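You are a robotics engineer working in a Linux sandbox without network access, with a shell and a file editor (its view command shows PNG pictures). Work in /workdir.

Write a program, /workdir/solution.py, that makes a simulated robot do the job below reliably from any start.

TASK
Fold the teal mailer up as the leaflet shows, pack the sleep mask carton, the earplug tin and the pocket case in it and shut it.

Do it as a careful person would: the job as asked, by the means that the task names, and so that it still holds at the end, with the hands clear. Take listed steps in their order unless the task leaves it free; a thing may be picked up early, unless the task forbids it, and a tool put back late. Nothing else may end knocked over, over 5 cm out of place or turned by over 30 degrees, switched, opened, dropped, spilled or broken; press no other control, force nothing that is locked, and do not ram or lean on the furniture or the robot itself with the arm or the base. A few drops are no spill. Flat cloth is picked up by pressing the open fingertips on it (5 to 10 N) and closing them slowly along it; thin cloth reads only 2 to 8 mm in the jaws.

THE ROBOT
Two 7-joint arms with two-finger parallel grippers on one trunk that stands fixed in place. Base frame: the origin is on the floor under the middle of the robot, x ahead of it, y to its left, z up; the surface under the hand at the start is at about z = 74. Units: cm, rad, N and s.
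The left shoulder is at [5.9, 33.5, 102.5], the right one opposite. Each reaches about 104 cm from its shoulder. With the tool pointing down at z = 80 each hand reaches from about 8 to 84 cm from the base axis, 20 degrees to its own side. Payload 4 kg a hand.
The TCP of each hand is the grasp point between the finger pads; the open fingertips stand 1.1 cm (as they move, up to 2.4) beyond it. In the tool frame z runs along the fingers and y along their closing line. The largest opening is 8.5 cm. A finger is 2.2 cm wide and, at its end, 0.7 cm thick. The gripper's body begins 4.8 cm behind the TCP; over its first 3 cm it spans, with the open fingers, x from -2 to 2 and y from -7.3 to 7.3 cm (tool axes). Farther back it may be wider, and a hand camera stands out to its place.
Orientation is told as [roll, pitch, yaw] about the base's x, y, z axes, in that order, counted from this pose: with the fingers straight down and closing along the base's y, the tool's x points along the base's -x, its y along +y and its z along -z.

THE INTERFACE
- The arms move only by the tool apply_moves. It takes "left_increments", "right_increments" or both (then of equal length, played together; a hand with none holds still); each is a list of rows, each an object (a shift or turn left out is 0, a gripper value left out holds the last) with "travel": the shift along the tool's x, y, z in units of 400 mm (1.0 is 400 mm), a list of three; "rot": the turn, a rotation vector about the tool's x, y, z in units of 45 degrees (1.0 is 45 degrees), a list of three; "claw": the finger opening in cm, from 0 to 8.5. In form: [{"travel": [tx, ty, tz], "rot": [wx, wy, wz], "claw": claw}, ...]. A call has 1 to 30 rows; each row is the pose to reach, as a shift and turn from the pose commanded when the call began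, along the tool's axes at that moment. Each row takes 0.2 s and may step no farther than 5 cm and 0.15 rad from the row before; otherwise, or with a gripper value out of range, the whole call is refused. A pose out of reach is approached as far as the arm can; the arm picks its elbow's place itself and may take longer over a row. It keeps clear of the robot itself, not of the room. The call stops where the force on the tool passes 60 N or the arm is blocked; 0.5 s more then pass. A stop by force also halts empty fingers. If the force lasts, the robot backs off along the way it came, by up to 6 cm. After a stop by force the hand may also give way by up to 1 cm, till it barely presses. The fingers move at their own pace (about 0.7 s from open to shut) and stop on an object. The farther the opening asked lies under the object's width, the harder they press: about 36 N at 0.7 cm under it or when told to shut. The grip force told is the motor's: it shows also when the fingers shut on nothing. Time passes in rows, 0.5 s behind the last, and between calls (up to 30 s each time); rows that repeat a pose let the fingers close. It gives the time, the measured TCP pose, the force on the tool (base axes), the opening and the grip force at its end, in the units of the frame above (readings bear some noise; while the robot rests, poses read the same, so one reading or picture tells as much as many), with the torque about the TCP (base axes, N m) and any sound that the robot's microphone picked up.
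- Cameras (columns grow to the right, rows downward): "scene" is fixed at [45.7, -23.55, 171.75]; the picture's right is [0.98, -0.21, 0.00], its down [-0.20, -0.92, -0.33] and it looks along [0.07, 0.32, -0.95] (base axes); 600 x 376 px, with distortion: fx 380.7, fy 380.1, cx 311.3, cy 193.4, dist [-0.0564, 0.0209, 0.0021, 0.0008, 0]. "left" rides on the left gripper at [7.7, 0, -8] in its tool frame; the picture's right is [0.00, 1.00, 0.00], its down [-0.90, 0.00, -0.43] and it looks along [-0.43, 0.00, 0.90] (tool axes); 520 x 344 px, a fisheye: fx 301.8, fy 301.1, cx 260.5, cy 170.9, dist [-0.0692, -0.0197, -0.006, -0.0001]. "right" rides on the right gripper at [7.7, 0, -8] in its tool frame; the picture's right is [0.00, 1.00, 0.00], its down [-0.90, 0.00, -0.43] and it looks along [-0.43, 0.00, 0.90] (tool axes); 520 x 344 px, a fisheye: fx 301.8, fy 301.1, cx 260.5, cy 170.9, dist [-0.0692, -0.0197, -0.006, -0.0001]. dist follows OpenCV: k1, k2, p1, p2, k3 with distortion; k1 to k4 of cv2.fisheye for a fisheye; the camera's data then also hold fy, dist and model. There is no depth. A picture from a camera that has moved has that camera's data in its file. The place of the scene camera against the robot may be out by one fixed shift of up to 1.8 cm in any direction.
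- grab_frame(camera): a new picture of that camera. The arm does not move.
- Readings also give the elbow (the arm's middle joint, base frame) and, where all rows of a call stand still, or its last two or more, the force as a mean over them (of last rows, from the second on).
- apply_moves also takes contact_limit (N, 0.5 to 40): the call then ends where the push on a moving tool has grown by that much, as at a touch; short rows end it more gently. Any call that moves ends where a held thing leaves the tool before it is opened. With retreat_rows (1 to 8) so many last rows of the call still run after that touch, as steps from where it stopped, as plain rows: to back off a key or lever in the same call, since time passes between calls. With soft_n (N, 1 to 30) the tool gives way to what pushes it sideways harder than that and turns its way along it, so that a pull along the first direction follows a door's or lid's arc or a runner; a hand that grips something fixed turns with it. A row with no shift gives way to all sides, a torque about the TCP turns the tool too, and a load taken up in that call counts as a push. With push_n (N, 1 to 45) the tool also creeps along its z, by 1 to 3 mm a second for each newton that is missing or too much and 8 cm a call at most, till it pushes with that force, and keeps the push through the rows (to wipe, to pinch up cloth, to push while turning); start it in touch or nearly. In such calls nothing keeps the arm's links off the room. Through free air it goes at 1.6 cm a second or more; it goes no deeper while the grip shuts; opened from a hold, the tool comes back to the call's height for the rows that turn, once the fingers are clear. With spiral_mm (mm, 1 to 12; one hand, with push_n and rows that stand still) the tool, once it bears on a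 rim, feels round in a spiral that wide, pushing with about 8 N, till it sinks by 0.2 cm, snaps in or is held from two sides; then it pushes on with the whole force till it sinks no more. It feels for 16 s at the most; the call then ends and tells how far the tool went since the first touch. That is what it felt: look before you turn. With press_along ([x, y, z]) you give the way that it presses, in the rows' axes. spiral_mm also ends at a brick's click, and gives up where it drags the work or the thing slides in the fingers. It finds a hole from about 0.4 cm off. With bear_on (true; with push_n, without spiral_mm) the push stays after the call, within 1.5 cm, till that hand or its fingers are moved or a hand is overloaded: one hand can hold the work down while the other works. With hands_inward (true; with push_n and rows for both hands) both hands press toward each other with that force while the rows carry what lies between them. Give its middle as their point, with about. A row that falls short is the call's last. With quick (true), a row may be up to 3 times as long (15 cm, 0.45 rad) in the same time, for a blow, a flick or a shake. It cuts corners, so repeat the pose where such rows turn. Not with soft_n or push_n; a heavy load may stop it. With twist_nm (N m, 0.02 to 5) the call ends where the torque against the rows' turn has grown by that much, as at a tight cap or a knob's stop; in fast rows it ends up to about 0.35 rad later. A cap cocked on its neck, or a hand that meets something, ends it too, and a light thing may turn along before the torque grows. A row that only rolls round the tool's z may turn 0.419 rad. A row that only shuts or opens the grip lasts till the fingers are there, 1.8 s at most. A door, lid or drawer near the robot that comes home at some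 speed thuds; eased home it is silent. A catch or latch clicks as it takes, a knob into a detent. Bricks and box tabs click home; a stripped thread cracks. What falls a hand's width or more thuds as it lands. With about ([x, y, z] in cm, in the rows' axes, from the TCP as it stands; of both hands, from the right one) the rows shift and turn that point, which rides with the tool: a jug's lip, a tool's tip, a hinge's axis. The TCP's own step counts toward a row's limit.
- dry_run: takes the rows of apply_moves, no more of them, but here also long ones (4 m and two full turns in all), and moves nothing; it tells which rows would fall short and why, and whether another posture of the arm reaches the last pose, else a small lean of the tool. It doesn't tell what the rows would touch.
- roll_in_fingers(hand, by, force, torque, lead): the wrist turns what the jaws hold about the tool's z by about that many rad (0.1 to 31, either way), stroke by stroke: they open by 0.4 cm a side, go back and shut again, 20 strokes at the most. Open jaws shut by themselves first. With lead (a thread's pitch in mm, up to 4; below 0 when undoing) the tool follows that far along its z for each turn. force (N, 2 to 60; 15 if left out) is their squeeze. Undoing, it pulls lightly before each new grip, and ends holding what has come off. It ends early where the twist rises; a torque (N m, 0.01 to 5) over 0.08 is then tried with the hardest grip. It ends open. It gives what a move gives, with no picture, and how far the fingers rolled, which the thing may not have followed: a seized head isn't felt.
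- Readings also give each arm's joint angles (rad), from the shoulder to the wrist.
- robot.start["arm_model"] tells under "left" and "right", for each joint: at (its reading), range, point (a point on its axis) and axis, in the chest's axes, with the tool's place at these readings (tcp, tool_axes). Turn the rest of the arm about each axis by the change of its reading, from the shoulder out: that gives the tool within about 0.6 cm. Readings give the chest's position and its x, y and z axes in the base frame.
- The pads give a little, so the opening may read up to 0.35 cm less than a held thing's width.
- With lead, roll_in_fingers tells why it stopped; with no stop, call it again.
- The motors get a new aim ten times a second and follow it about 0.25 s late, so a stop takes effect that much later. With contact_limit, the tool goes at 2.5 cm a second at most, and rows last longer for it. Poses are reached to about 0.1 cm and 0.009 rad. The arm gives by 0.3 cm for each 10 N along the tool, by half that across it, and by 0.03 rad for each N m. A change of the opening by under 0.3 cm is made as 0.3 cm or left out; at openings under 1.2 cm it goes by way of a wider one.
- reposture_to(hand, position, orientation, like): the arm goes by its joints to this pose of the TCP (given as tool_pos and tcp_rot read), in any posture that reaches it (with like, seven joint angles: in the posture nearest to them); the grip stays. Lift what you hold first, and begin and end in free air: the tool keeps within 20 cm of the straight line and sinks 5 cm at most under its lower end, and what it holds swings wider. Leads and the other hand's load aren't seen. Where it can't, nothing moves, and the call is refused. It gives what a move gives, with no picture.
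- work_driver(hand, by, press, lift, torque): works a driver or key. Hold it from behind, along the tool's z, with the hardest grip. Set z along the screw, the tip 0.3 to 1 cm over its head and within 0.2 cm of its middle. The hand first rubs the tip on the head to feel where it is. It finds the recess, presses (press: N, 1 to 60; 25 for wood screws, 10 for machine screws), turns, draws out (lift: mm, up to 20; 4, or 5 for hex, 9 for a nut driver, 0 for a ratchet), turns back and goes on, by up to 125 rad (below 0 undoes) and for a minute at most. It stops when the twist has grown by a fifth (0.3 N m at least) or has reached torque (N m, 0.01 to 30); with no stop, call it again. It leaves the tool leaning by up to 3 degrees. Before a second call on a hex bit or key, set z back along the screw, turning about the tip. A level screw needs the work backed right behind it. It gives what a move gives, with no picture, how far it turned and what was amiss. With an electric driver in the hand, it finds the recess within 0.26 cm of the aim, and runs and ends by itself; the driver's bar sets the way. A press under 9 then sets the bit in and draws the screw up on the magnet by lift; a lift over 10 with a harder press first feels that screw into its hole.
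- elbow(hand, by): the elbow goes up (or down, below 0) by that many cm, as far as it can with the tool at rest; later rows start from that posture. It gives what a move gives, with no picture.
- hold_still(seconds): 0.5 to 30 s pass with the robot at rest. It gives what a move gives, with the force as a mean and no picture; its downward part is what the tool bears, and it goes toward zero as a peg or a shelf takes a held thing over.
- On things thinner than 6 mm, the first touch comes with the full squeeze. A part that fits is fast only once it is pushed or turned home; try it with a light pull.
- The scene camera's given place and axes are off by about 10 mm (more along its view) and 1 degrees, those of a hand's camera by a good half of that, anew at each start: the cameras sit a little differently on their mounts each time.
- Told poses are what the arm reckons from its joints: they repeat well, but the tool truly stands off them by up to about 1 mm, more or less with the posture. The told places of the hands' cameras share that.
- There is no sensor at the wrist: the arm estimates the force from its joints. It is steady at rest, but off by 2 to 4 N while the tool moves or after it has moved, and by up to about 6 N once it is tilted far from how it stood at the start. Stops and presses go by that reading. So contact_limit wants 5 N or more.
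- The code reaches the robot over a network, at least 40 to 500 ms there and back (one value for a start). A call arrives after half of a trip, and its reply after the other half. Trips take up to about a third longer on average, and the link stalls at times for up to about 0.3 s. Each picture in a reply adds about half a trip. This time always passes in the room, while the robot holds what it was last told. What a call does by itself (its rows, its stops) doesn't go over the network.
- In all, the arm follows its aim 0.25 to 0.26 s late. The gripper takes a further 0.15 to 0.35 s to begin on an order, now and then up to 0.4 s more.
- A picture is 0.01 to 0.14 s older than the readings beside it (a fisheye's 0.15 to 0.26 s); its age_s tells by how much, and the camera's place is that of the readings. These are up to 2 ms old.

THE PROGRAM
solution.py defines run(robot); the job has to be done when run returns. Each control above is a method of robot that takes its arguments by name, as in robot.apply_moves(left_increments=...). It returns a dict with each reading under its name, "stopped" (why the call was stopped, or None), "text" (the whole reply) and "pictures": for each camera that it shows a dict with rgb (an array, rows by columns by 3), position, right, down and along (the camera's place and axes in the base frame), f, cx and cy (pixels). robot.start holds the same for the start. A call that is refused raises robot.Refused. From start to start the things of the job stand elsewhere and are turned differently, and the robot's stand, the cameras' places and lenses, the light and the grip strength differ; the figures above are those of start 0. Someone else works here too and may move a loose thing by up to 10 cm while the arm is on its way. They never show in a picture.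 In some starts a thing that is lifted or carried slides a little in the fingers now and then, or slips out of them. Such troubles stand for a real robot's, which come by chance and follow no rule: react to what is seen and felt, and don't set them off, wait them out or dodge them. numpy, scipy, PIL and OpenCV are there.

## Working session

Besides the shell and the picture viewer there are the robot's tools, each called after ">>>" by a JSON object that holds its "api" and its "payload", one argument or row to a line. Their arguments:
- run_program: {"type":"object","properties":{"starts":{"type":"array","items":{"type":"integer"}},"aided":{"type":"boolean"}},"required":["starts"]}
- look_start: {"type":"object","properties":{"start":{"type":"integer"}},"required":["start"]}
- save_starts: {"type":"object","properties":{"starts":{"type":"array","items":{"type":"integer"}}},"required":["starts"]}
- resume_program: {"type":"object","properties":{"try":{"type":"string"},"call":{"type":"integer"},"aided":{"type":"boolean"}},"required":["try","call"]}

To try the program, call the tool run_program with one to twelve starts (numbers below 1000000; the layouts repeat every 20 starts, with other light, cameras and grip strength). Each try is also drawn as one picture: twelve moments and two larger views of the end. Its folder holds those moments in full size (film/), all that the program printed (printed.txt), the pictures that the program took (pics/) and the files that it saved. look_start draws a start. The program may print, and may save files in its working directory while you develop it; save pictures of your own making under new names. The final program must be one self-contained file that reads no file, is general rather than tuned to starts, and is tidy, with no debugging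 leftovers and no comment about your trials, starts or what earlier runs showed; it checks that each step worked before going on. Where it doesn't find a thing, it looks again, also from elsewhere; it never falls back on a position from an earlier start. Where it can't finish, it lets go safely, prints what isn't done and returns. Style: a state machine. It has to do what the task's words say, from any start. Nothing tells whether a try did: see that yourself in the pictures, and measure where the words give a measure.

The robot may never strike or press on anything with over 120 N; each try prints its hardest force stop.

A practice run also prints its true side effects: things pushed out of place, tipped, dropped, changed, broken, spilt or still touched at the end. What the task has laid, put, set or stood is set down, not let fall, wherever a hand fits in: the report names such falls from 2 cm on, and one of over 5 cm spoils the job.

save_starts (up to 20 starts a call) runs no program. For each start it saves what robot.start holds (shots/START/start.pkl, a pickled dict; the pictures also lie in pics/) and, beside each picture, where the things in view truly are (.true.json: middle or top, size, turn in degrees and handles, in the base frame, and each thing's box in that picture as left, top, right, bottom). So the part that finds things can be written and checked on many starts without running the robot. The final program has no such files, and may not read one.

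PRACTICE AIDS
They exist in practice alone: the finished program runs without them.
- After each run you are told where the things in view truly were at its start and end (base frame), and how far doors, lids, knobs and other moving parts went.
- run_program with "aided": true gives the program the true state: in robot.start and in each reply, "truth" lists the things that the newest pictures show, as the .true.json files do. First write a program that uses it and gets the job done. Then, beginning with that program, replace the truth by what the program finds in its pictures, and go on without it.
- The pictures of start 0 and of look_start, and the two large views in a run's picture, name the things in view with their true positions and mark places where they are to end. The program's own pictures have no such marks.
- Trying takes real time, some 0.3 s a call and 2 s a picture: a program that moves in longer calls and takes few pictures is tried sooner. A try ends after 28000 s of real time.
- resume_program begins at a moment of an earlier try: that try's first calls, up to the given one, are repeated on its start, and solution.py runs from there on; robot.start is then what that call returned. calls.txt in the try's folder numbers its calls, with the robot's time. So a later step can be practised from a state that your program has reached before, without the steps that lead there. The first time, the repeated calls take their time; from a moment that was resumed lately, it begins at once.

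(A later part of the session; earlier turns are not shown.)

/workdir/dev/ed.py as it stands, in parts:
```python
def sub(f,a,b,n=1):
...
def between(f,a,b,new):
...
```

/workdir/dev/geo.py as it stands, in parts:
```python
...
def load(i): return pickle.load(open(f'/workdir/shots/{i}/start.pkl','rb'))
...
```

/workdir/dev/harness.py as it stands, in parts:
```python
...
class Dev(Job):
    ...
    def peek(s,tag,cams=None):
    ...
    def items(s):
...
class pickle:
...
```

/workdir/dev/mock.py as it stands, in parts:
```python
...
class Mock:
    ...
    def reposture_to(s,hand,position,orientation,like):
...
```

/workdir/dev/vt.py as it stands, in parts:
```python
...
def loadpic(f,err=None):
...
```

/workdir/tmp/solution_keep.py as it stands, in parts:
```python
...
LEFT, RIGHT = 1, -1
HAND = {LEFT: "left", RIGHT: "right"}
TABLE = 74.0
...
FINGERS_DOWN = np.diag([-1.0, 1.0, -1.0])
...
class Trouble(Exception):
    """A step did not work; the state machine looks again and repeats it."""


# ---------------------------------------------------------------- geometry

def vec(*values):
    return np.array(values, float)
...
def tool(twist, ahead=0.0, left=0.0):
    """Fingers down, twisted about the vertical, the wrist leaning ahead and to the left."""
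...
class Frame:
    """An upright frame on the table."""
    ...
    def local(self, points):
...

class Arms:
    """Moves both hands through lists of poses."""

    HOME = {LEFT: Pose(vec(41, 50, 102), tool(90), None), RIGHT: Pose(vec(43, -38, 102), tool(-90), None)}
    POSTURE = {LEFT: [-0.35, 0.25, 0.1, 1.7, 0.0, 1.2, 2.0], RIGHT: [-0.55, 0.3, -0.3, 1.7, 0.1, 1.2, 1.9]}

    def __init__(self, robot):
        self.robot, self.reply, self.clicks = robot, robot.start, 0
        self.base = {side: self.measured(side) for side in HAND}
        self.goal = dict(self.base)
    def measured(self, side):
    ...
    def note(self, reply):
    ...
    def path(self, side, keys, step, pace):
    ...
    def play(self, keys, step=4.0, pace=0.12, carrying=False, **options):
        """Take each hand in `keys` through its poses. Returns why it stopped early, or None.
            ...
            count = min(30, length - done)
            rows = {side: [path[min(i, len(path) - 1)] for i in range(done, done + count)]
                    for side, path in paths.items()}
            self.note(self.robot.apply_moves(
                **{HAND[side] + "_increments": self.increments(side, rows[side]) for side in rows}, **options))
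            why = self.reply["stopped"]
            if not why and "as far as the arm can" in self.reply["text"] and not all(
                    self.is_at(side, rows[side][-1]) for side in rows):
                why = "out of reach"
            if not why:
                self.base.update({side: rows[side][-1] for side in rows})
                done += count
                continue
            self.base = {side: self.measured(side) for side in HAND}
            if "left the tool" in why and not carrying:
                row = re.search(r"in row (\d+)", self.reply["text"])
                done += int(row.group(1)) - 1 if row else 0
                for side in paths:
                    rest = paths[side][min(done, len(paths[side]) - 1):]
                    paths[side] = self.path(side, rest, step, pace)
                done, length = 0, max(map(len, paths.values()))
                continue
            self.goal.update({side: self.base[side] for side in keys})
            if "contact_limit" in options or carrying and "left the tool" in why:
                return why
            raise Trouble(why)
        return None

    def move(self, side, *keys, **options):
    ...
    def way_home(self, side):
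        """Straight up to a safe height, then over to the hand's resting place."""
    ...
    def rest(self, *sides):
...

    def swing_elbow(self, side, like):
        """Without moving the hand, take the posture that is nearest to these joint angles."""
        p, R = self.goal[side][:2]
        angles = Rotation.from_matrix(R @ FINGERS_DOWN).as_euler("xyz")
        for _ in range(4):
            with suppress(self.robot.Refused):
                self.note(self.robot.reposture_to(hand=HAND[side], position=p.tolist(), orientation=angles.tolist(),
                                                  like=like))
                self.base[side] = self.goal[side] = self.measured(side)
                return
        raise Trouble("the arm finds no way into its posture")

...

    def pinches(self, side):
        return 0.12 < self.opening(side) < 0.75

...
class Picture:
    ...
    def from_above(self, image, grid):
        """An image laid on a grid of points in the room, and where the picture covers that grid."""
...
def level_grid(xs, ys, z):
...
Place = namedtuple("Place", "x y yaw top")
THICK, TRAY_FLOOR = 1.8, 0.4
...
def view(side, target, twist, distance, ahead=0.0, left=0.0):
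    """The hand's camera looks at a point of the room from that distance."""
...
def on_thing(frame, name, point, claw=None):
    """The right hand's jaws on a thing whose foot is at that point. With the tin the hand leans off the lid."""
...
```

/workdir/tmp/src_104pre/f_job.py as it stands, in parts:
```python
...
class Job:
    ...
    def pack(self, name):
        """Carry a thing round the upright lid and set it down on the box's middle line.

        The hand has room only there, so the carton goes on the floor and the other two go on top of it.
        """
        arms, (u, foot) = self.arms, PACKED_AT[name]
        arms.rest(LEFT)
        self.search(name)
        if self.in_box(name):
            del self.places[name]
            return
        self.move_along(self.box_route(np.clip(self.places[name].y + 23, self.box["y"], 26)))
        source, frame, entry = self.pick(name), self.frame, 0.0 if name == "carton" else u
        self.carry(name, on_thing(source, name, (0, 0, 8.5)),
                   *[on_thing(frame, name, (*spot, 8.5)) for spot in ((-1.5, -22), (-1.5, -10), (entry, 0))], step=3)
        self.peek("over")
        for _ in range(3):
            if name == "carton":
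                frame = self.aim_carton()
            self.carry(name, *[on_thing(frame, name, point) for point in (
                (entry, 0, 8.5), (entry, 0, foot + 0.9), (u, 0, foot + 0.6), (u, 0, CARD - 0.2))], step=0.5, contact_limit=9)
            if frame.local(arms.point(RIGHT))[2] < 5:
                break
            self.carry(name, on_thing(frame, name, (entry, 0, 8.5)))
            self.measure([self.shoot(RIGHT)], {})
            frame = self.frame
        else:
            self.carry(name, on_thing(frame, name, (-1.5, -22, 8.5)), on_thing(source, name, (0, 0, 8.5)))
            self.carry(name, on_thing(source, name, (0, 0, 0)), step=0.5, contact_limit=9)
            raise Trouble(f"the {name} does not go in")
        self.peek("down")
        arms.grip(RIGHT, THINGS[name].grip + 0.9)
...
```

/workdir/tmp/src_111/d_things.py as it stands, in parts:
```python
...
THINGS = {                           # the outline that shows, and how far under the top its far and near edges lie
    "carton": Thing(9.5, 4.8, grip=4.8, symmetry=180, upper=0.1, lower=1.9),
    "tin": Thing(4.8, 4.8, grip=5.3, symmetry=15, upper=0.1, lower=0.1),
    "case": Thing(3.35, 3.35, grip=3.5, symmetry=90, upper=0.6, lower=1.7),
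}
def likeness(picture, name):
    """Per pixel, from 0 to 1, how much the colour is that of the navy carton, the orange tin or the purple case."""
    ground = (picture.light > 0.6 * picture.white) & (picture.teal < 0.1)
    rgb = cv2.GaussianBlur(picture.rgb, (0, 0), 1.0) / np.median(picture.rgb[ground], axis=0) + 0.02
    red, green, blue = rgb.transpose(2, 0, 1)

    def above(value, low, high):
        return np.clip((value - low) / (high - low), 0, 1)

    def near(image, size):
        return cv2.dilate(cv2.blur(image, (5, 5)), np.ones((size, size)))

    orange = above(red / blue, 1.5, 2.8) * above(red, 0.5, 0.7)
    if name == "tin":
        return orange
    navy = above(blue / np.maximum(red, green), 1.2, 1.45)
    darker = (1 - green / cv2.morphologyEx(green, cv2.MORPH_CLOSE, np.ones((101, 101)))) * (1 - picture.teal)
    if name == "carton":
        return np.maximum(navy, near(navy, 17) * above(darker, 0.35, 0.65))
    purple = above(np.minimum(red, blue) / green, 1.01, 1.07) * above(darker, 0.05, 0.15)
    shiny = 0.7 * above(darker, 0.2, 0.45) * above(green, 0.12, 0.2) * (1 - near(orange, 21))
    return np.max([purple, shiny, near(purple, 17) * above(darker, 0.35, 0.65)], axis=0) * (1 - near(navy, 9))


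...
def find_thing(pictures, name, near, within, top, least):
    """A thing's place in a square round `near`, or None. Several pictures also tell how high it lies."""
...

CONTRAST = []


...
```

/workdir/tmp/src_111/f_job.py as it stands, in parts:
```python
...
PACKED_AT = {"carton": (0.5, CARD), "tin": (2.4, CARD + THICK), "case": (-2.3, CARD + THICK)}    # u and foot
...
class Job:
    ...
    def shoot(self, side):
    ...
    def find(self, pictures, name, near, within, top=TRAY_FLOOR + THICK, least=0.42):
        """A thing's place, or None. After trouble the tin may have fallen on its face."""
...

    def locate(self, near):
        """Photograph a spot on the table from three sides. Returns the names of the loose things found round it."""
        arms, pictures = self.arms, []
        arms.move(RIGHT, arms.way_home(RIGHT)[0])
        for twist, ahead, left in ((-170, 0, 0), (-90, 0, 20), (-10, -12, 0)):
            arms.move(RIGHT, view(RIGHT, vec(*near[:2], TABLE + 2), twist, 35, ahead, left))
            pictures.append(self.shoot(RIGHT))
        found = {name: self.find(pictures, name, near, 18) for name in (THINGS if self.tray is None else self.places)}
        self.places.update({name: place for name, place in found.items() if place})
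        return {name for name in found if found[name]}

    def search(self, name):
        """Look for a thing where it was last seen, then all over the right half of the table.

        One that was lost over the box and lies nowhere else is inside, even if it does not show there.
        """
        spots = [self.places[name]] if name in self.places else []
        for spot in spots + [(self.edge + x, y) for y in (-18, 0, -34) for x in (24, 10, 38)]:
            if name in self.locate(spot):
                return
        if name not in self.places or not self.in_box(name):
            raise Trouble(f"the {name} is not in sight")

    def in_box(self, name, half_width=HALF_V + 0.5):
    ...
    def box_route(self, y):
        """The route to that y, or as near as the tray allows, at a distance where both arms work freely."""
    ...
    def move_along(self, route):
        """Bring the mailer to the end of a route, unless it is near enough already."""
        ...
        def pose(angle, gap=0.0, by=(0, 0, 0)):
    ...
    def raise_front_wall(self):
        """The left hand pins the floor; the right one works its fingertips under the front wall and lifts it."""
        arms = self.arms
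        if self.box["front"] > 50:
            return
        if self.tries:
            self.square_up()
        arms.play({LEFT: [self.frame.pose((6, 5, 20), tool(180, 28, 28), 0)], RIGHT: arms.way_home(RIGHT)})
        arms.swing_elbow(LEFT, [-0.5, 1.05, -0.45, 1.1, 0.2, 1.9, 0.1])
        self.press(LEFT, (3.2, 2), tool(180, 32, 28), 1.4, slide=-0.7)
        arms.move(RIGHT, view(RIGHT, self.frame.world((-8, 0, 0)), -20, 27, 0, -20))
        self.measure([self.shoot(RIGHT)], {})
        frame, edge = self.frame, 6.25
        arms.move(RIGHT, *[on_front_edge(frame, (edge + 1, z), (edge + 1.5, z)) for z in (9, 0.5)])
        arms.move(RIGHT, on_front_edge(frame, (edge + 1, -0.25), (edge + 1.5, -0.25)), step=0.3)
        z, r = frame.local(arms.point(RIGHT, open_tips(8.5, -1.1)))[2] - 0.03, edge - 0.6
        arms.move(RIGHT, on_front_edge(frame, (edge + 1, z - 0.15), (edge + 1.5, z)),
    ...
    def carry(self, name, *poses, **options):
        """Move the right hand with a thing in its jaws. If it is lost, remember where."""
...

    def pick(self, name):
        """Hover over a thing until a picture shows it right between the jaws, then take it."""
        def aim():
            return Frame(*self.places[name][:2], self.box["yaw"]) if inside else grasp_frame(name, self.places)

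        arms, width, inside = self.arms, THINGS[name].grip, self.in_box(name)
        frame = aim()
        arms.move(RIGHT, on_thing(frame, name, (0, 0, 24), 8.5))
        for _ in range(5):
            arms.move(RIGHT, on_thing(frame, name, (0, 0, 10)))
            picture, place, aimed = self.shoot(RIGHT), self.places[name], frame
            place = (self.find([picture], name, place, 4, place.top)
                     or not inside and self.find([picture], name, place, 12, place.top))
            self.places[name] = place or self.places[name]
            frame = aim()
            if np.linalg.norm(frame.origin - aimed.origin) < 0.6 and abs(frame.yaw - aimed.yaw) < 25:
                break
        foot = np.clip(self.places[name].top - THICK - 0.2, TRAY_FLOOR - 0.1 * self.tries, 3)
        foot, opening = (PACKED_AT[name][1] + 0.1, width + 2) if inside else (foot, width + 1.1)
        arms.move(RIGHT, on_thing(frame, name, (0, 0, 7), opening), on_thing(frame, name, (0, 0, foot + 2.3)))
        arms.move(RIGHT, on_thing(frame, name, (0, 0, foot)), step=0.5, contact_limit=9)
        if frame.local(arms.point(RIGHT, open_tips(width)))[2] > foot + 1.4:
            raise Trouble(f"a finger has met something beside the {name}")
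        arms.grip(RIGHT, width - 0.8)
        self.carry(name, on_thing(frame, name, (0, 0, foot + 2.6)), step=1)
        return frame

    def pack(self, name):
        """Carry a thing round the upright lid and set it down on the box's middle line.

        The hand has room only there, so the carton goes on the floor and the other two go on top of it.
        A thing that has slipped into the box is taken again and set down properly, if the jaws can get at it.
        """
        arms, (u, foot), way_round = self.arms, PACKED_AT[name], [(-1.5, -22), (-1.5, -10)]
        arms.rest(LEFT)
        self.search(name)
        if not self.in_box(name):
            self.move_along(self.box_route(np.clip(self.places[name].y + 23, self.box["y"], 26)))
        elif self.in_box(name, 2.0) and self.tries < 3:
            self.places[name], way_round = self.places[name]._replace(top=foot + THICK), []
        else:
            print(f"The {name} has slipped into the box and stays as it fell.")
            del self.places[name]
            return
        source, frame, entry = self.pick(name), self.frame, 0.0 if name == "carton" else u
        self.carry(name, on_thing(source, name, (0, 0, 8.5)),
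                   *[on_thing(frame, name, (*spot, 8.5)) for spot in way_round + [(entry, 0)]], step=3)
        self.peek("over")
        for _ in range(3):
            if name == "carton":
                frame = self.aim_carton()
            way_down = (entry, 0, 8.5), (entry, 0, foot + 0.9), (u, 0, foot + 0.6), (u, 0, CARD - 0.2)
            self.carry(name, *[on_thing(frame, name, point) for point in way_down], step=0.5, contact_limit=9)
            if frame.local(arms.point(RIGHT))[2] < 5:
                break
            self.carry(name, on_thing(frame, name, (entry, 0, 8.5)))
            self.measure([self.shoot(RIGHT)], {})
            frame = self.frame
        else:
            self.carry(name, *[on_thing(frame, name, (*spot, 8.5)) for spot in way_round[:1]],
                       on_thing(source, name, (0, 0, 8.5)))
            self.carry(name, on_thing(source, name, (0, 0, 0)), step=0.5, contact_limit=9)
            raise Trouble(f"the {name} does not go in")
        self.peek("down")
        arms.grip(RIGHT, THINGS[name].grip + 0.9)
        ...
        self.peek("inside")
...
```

```bash
cd /workdir && cat dev/ed.py && python3 - <<'E'
import sys; sys.path.insert(0,'dev')
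from ed import *
sub('d','''    navy = above(blue / np.maximum(red, green), 1.2, 1.45)
''','''    vivid = above(np.minimum(red, blue) / green, 1.1, 1.2)
    navy = above(blue / np.maximum(red, green), 1.2, 1.45) * (1 - vivid)
''')
sub('d','''    purple = above(np.minimum(red, blue) / green, 1.01, 1.07) * above(darker, 0.05, 0.15)
''','''    purple = np.maximum(vivid, above(np.minimum(red, blue) / green, 1.01, 1.07) * above(darker, 0.05, 0.15))
''')
sub('d','''CONTRAST = []
''','''def find_upended(pictures, name, near, within):
    """A thing that stands on its edge shows as a narrow patch of its colour. Returns a frame with u across it."""
    cell = 0.25
    grid = level_grid(*[np.arange(c - within, c + within, cell) for c in near[:2]], TABLE + 2.5)
    views = [p.from_above(likeness(p, name), grid) for p in pictures]
    plan = sum(m * seen for m, seen in views) / np.maximum(sum(seen for _, seen in views), 2)
    count, labels = cv2.connectedComponents((plan > 0.75).astype(np.uint8))
    patches = [grid[labels == label][:, :2] for label in range(1, count)]
    patches = [patch for patch in patches if 1.5 < len(patch) * cell ** 2 < 5 * THINGS[name].length]
    if not patches:
        return None
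    patch = max(patches, key=len)
    across = np.linalg.eigh(np.cov(patch.T))[1][:, 0]
    return Frame(*patch.mean(axis=0), np.degrees(np.arctan2(across[1], across[0])))


CONTRAST = []
''')
E
cat > /tmp/up.py <<'E'
exec(open('/workdir/dev/vt.py').read())
exec(open('/workdir/src/d_things.py').read())
for ns in ((392,395,397),(400,402,404),(482,484,486),(571,573,575)):
    P=[loadpic(f'/workdir/runs/111_start218/pics/{n}_right.png') for n in ns]
    for name in THINGS:
        f=find_upended(P,name,(60,-12),14)
        print(ns,name,f and (f.origin,round(f.yaw)),find_thing(P,name,(60,-12),18,2.2,0.42),round(CONTRAST[-1],2))
E
python3 /tmp/up.py
```

```text
def sub(f,a,b,n=1):
    f=f if '/' in f else __import__('glob').glob(f'/workdir/src/{f}_*.py')[0]
    s=open(f).read(); assert s.count(a)>=1,(f,a); open(f,'w').write(s.replace(a,b) if n==0 else s.replace(a,b,n))
def between(f,a,b,new):
    f=f if '/' in f else __import__('glob').glob(f'/workdir/src/{f}_*.py')[0]
    s=open(f).read(); i=s.index(a); j=s.index(b,i+1); open(f,'w').write(s[:i]+new+s[j:])
(392, 395, 397) carton None None 0.06
(392, 395, 397) tin None None -0.0
(392, 395, 397) case (array([61.94, -9.94, 74.  ]), 160) None 0.24
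(400, 402, 404) carton None None 0.15
(400, 402, 404) tin None None 0.0
(400, 402, 404) case (array([62.01, -8.72, 74.  ]), -53) None 0.35
(482, 484, 486) carton None None 0.06
(482, 484, 486) tin None None 0.0
(482, 484, 486) case (array([61.8 , -9.99, 74.  ]), 162) None 0.25
(571, 573, 575) carton None None 0.06
(571, 573, 575) tin None None 0.0
(571, 573, 575) case (array([61.88, -9.9 , 74.  ]), 150) None 0.26
```

```bash
cd /workdir && python3 - <<'E'
import sys; sys.path.insert(0,'dev')
from ed import *
sub('a','''    """A step did not work; the state machine looks again and repeats it."""
''','''    """A step did not work; the state machine looks again and repeats it."""


class OutOfReach(Trouble):
    """An arm cannot follow its rows from the posture that it is in."""
''')
sub('b','''                why = "out of reach"
''','''                why = FELL_SHORT
''')
sub('b','''            raise Trouble(why)
''','''            raise (OutOfReach if why == FELL_SHORT else Trouble)(why)
''')
sub('b','''class Arms:
''','''FELL_SHORT = "out of reach"


class Arms:
''')
between('b','    def swing_elbow(self','    def pinches(','''    def reposture(self, side, pose, like):
        """Go by the joints to a pose in free air, in the posture that is nearest to these joint angles."""
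        angles = Rotation.from_matrix(pose.R @ FINGERS_DOWN).as_euler("xyz")
        for _ in range(4):
            with suppress(self.robot.Refused):
                self.note(self.robot.reposture_to(hand=HAND[side], position=pose.p.tolist(),
                                                  orientation=angles.tolist(), like=like))
                self.base[side] = self.goal[side] = self.measured(side)
                return
        raise Trouble("the arm finds no way into its posture")

    def start_afresh(self, *sides):
        """Bring these arms to their resting places in a known posture. A wound-up arm goes there by its joints."""
        try:
            self.rest(*sides)
        except OutOfReach:
            self.play({side: self.way_home(side)[:1] for side in sides})
        for side in sides:
            self.reposture(side, self.HOME[side], self.POSTURE[side])

''')
sub('f','arms.swing_elbow(LEFT, [','arms.reposture(LEFT, arms.goal[LEFT], [')
between('f','    def locate(self, near):','    def search(self','''    def photograph(self, spot):
        """Pictures of a spot on the table from three sides."""
        arms, pictures = self.arms, []
        arms.move(RIGHT, arms.way_home(RIGHT)[0])
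        for twist, ahead, left in ((-170, 0, 0), (-90, 0, 20), (-10, -12, 0)):
            arms.move(RIGHT, view(RIGHT, vec(*spot[:2], TABLE + 2), twist, 35, ahead, left))
            pictures.append(self.shoot(RIGHT))
        return pictures

    def locate(self, near):
        """Note where the loose things round a spot lie. Returns their names."""
        pictures = self.photograph(near)
        found = {name: self.find(pictures, name, near, 18) for name in (THINGS if self.tray is None else self.places)}
        self.places.update({name: place for name, place in found.items() if place})
        return {name for name in found if found[name]}

''')
sub('f','''    def pick(self, name):
''','''    def make_room(self, name):
        """Draw the box so far to the left that the hand can come down on a thing."""
        self.move_along(self.box_route(np.clip(self.places[name].y + 23, self.box["y"], 26)))

    def lay_flat(self, name):
        """If a thing has fallen on its edge, tip it toward the tray with a stroke that passes over flat things."""
        for _ in range(3):
            place = self.places[name]
            pictures = self.photograph(place)
            frame = not self.find(pictures, name, place, 18) and find_upended(pictures, name, place, 14)
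            if not frame:
                return
            self.places[name] = Place(*frame.origin[:2], *place[2:])
            if self.in_box(name):
                return
            self.make_room(name)
            reach, R = np.copysign(3.6, frame.local((*self.tray.mean(axis=0), 0))[0]), tool(frame.yaw // 90 * -90 - 90)
            self.arms.move(RIGHT, *[frame.pose((-reach, 0, z), R, 0) for z in (24, 6)])
            self.arms.move(RIGHT, *[frame.pose((u, 0, 2.7), R) for u in (-reach, reach)], step=0.5, contact_limit=9)

    def pick(self, name):
''')
between('f','        arms, (u, foot), way_round = self.arms','        self.peek("over")','''        arms, (u, foot) = self.arms, PACKED_AT[name]
        way_round = [(-1.5, -22, 4.0), (-1.5, -16, 8.5), (-1.5, -10, 8.5)]
        arms.rest(LEFT)
        if self.tries:
            self.lay_flat(name)
        self.search(name)
        if not self.in_box(name):
            self.make_room(name)
        elif self.in_box(name, 2.0) and self.tries < 3:
            self.places[name], way_round = self.places[name]._replace(top=foot + THICK), []
        else:
            print(f"The {name} has slipped into the box and stays as it fell.")
            del self.places[name]
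            return
        source, frame, entry = self.pick(name), self.frame, 0.0 if name == "carton" else u
        way_in = [on_thing(source, name, (0, 0, 4.0 if way_round else 8.5)),
                  *[on_thing(frame, name, point) for point in way_round]]
        self.carry(name, *way_in, on_thing(frame, name, (entry, 0, 8.5)), step=3)
''')
sub('f','''            self.carry(name, *[on_thing(frame, name, (*spot, 8.5)) for spot in way_round[:1]],
                       on_thing(source, name, (0, 0, 8.5)))
''','''            self.carry(name, *way_in[::-1], step=3)
''')
E
grep -n "swing_elbow" -r src dev/*.py; cat dev/mock_things.py; sed -n '/def pack/,/def check_packed/p' src/f_job.py
```

```text
NM={'carton':'sleep mask carton','tin':'earplug tin','case':'pocket case'}
j.places={k:Place(*T[v]['centre'][:2],T[v]['yaw'],2.2) for k,v in NM.items() if v in T}
if len(j.places)<3: print(n,'missing',j.places.keys())
for k in NM: j.places.setdefault(k,Place(*t['centre'][:2],0,2.2))
globals()['find_thing']=(lambda j: lambda pics,name,near,within,*a,**k: j.places[name] if within>3 else None)(j)
j.check_held=lambda *a:None; j.note_inside=lambda *a:None
    def pack(self, name):
        """Carry a thing round the upright lid and set it down on the box's middle line.

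        The hand has room only there, so the carton goes on the floor and the other two go on top of it.
        A thing that has slipped into the box is taken again and set down properly, if the jaws can get at it.
        """
        arms, (u, foot) = self.arms, PACKED_AT[name]
        way_round = [(-1.5, -22, 4.0), (-1.5, -16, 8.5), (-1.5, -10, 8.5)]
        arms.rest(LEFT)
        if self.tries:
            self.lay_flat(name)
        self.search(name)
        if not self.in_box(name):
            self.make_room(name)
        elif self.in_box(name, 2.0) and self.tries < 3:
            self.places[name], way_round = self.places[name]._replace(top=foot + THICK), []
        else:
            print(f"The {name} has slipped into the box and stays as it fell.")
            del self.places[name]
            return
        source, frame, entry = self.pick(name), self.frame, 0.0 if name == "carton" else u
        way_in = [on_thing(source, name, (0, 0, 4.0 if way_round else 8.5)),
                  *[on_thing(frame, name, point) for point in way_round]]
        self.carry(name, *way_in, on_thing(frame, name, (entry, 0, 8.5)), step=3)
        self.peek("over")
        for _ in range(3):
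            if name == "carton":
                frame = self.aim_carton()
            way_down = (entry, 0, 8.5), (entry, 0, foot + 0.9), (u, 0, foot + 0.6), (u, 0, CARD - 0.2)
            self.carry(name, *[on_thing(frame, name, point) for point in way_down], step=0.5, contact_limit=9)
            if frame.local(arms.point(RIGHT))[2] < 5:
                break
            self.carry(name, on_thing(frame, name, (entry, 0, 8.5)))
            self.measure([self.shoot(RIGHT)], {})
            frame = self.frame
        else:
            self.carry(name, *way_in[::-1], step=3)
            self.carry(name, on_thing(source, name, (0, 0, 0)), step=0.5, contact_limit=9)
            raise Trouble(f"the {name} does not go in")
        self.peek("down")
        arms.grip(RIGHT, THINGS[name].grip + 0.9)
        arms.move(RIGHT, arms.shift(RIGHT, 3 * UP), on_thing(frame, name, (0, 0, 14)), step=1.5)
        self.peek("inside")
        arms.move(RIGHT, on_thing(frame, name, (-3, -8, 26), 8.5))
        self.check_packed(name, Place(*frame.world((u, 0, 0))[:2], frame.yaw, foot + THICK))

    def check_packed(self, name, place):
```

>>> {"api": "save_starts", "payload": {
  "starts": [300,301,302,303,304,305,306,307,308,309,310,311,312,313,314,315,316,317,318,319]
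}}

```text
shots/300: start.pkl, pics/000_scene.true.json, pics/000_right.true.json, pics/000_left.true.json
shots/301: start.pkl, pics/000_scene.true.json, pics/000_right.true.json, pics/000_left.true.json
shots/302: start.pkl, pics/000_scene.true.json, pics/000_right.true.json, pics/000_left.true.json
shots/303: start.pkl, pics/000_scene.true.json, pics/000_right.true.json, pics/000_left.true.json
shots/304: start.pkl, pics/000_scene.true.json, pics/000_right.true.json, pics/000_left.true.json
shots/305: start.pkl, pics/000_scene.true.json, pics/000_right.true.json, pics/000_left.true.json
shots/306: start.pkl, pics/000_scene.true.json, pics/000_right.true.json, pics/000_left.true.json
shots/307: start.pkl, pics/000_scene.true.json, pics/000_right.true.json, pics/000_left.true.json
shots/308: start.pkl, pics/000_scene.true.json, pics/000_right.true.json, pics/000_left.true.json
shots/309: start.pkl, pics/000_scene.true.json, pics/000_right.true.json, pics/000_left.true.json
shots/310: start.pkl, pics/000_scene.true.json, pics/000_right.true.json, pics/000_left.true.json
shots/311: start.pkl, pics/000_scene.true.json, pics/000_right.true.json, pics/000_left.true.json
shots/312: start.pkl, pics/000_scene.true.json, pics/000_right.true.json, pics/000_left.true.json
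shots/313: start.pkl, pics/000_scene.true.json, pics/000_right.true.json, pics/000_left.true.json
shots/314: start.pkl, pics/000_scene.true.json, pics/000_right.true.json, pics/000_left.true.json
shots/315: start.pkl, pics/000_scene.true.json, pics/000_right.true.json, pics/000_left.true.json
shots/316: start.pkl, pics/000_scene.true.json, pics/000_right.true.json, pics/000_left.true.json
shots/317: start.pkl, pics/000_scene.true.json, pics/000_right.true.json, pics/000_left.true.json
shots/318: start.pkl, pics/000_scene.true.json, pics/000_right.true.json, pics/000_left.true.json
shots/319: start.pkl, pics/000_scene.true.json, pics/000_right.true.json, pics/000_left.true.json
```

>>> {"api": "save_starts", "payload": {
  "starts": [320,321,322,323,324,325,326,327,328,329,330,331,332,333,334,335,336,337,338,339]
}}

```text
shots/320: start.pkl, pics/000_scene.true.json, pics/000_right.true.json, pics/000_left.true.json
shots/321: start.pkl, pics/000_scene.true.json, pics/000_right.true.json, pics/000_left.true.json
shots/322: start.pkl, pics/000_scene.true.json, pics/000_right.true.json, pics/000_left.true.json
shots/323: start.pkl, pics/000_scene.true.json, pics/000_right.true.json, pics/000_left.true.json
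shots/324: start.pkl, pics/000_scene.true.json, pics/000_right.true.json, pics/000_left.true.json
shots/325: start.pkl, pics/000_scene.true.json, pics/000_right.true.json, pics/000_left.true.json
shots/326: start.pkl, pics/000_scene.true.json, pics/000_right.true.json, pics/000_left.true.json
shots/327: start.pkl, pics/000_scene.true.json, pics/000_right.true.json, pics/000_left.true.json
shots/328: start.pkl, pics/000_scene.true.json, pics/000_right.true.json, pics/000_left.true.json
shots/329: start.pkl, pics/000_scene.true.json, pics/000_right.true.json, pics/000_left.true.json
shots/330: start.pkl, pics/000_scene.true.json, pics/000_right.true.json, pics/000_left.true.json
shots/331: start.pkl, pics/000_scene.true.json, pics/000_right.true.json, pics/000_left.true.json
shots/332: start.pkl, pics/000_scene.true.json, pics/000_right.true.json, pics/000_left.true.json
shots/333: start.pkl, pics/000_scene.true.json, pics/000_right.true.json, pics/000_left.true.json
shots/334: start.pkl, pics/000_scene.true.json, pics/000_right.true.json, pics/000_left.true.json
shots/335: start.pkl, pics/000_scene.true.json, pics/000_right.true.json, pics/000_left.true.json
shots/336: start.pkl, pics/000_scene.true.json, pics/000_right.true.json, pics/000_left.true.json
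shots/337: start.pkl, pics/000_scene.true.json, pics/000_right.true.json, pics/000_left.true.json
shots/338: start.pkl, pics/000_scene.true.json, pics/000_right.true.json, pics/000_left.true.json
shots/339: start.pkl, pics/000_scene.true.json, pics/000_right.true.json, pics/000_left.true.json
```

```bash
cd /workdir && python3 - <<'E'
import pickle,glob,os,numpy as np
for d in sorted(glob.glob('shots/3??'),key=lambda s:int(s.split('/')[1])):
    s=pickle.load(open(d+'/start.pkl','rb'))
    L,R=np.array(s['left_joint angles']),np.array(s['right_joint angles'])
    for h,q in (('left',L),('right',R)):
        if q[6]<1.5 or q[1]<0 or abs(q[0])>1.2 or abs(q[2])>1.7: print(d,h,s[h+'_tool_pos'],q,s[h+'_elbow'])
print([ (j['range']) for j in s['arm_model']['right']['joints']] if 'joints' in s['arm_model']['right'] else s['arm_model']['right'])
E
```

```text
shots/313 left [49.78, 38.18, 103.98] [ 0.527  0.428  0.979  1.506 -0.356  1.396 -2.67 ] [21.89, 24.71, 140.6]
shots/314 right [51.89, -40.24, 105.25] [ 0.48   0.51   1.063  1.393 -0.442  1.491 -2.58 ] [25.01, -24.1, 138.91]
shots/322 left [50.71, 36.96, 106.62] [ 0.304  0.356  0.585  1.403 -0.197  1.438 -2.866] [20.5, 29.1, 141.81]
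shots/326 left [47.94, 40.45, 106.71] [ 0.391  0.328  0.805  1.482 -0.236  1.431 -2.721] [19.18, 28.4, 142.2]
shots/333 left [48.55, 39.68, 101.7] [ 0.574  0.463  1.105  1.597 -0.421  1.346 -2.555] [22.7, 23.3, 139.9]
{'at': [-0.625, 0.588, -1.3453, 1.47079, 0.57142, 1.52961, 2.43561], 'range': [[-3.05433, 3.05433], [-2.19911, 2.19911], [-3.05433, 3.05433], [0.03491, 2.53073], [-3.05433, 3.05433], [-2.04204, 2.04204], [-3.05433, 3.05433]], 'point': [[6.0, -33.0, -12.84], [5.69, -33.44, 0.0], [14.78, -40.78, 17.5], [23.91, -47.19, 35.35], [39.46, -33.31, 34.86], [47.53, -26.46, 34.43], [47.52, -26.43, 17.68]], 'axis': [[0.0, 0.0, 1.0], [0.5851, 0.811, 0.0], [-0.4499, 0.3246, -0.832], [-0.5269, 0.6558, 0.5407], [-0.7624, -0.6458, 0.0403], [-0.6463, 0.7631, 0.0004], [-0.0003, -0.0008, 1.0]], 'slides': [False, False, False, False, False, False, False], 'tcp': [47.53, -26.42, 3.48], 'tool_axes': [[-1.0, 0.0032, -0.0003], [0.0032, 1.0, 0.0008], [0.0003, 0.0008, -1.0]]}
```

```bash
cd /workdir && dev/mk "PEEK=[]; STOP='square_up'; HALT=False; TRUTH=False" && python3 dev/mock.py "range(20)" | cut -c1-200
```

```text
0 e32 end(47,10) t747: [roll_side1 y59@7]
1 e22 end(45,10) t761: [square_up y59@3] [roll_side1 y59@9]
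2 e22 end(45,10) t784: [roll_side1 y59@9]
3 e32 end(47,10) t773: [roll_side1 y59@7]
4 e22 end(45,10) t749: [roll_side1 y59@9]
5 e27 end(45,10) t767: [roll_side1 y59@9]
6 e19 end(45,13) t784: [square_up y62@3] [raise_front_wall arms13@11] [fold_ears1 y65@10] [roll_side1 y62@7] [shut_lid y60@3]
7 e27 end(45,10) t751: [roll_side1 y59@9]
8 e22 end(45,10) t745: [roll_side1 y59@9]
9 e27 end(45,10) t775: [fold_ears1 y61@10] [roll_side1 y59@9]
10 e32 end(47,15) t806: [square_up y59@9] [raise_front_wall y59@0 arms15@11] [raise_back_wall y59@0] [crease_back_wall y59@0] [fold_ears1 y66@10] [fold_ears-1 y59@19] [roll_side-1 y59@43] [roll_side1 
11 e32 end(47,10) t737: [roll_side1 y59@7]
12 e24 end(45,10) t776: [roll_side1 y59@9]
13 e28 end(45,10) t789: [square_up y64@3] [roll_side1 y59@9]
14 e32 end(47,10) t757: [roll_side1 y59@7]
15 e23 end(45,10) t777: [raise_back_wall Lerr3.8@19 y68@18] [crease_back_wall Lerr34.6@0 y67@0] [roll_side1 y59@9]
16 e24 end(45,10) t757: [roll_side1 y59@9]
17 e28 end(45,10) t792: [roll_side1 y59@9]
18 e21 end(45,10) t744: [roll_side1 y59@9]
19 e26 end(45,10) t741: [roll_side1 y59@9]
The mailer is folded, packed and shut.
The mailer is folded, packed and shut.
The mailer is folded, packed and shut.
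The mailer is folded, packed and shut.
The mailer is folded, packed and shut.
The mailer is folded, packed and shut.
The mailer is folded, packed and shut.
The mailer is folded, packed and shut.
The mailer is folded, packed and shut.
The mailer is folded, packed and shut.
```

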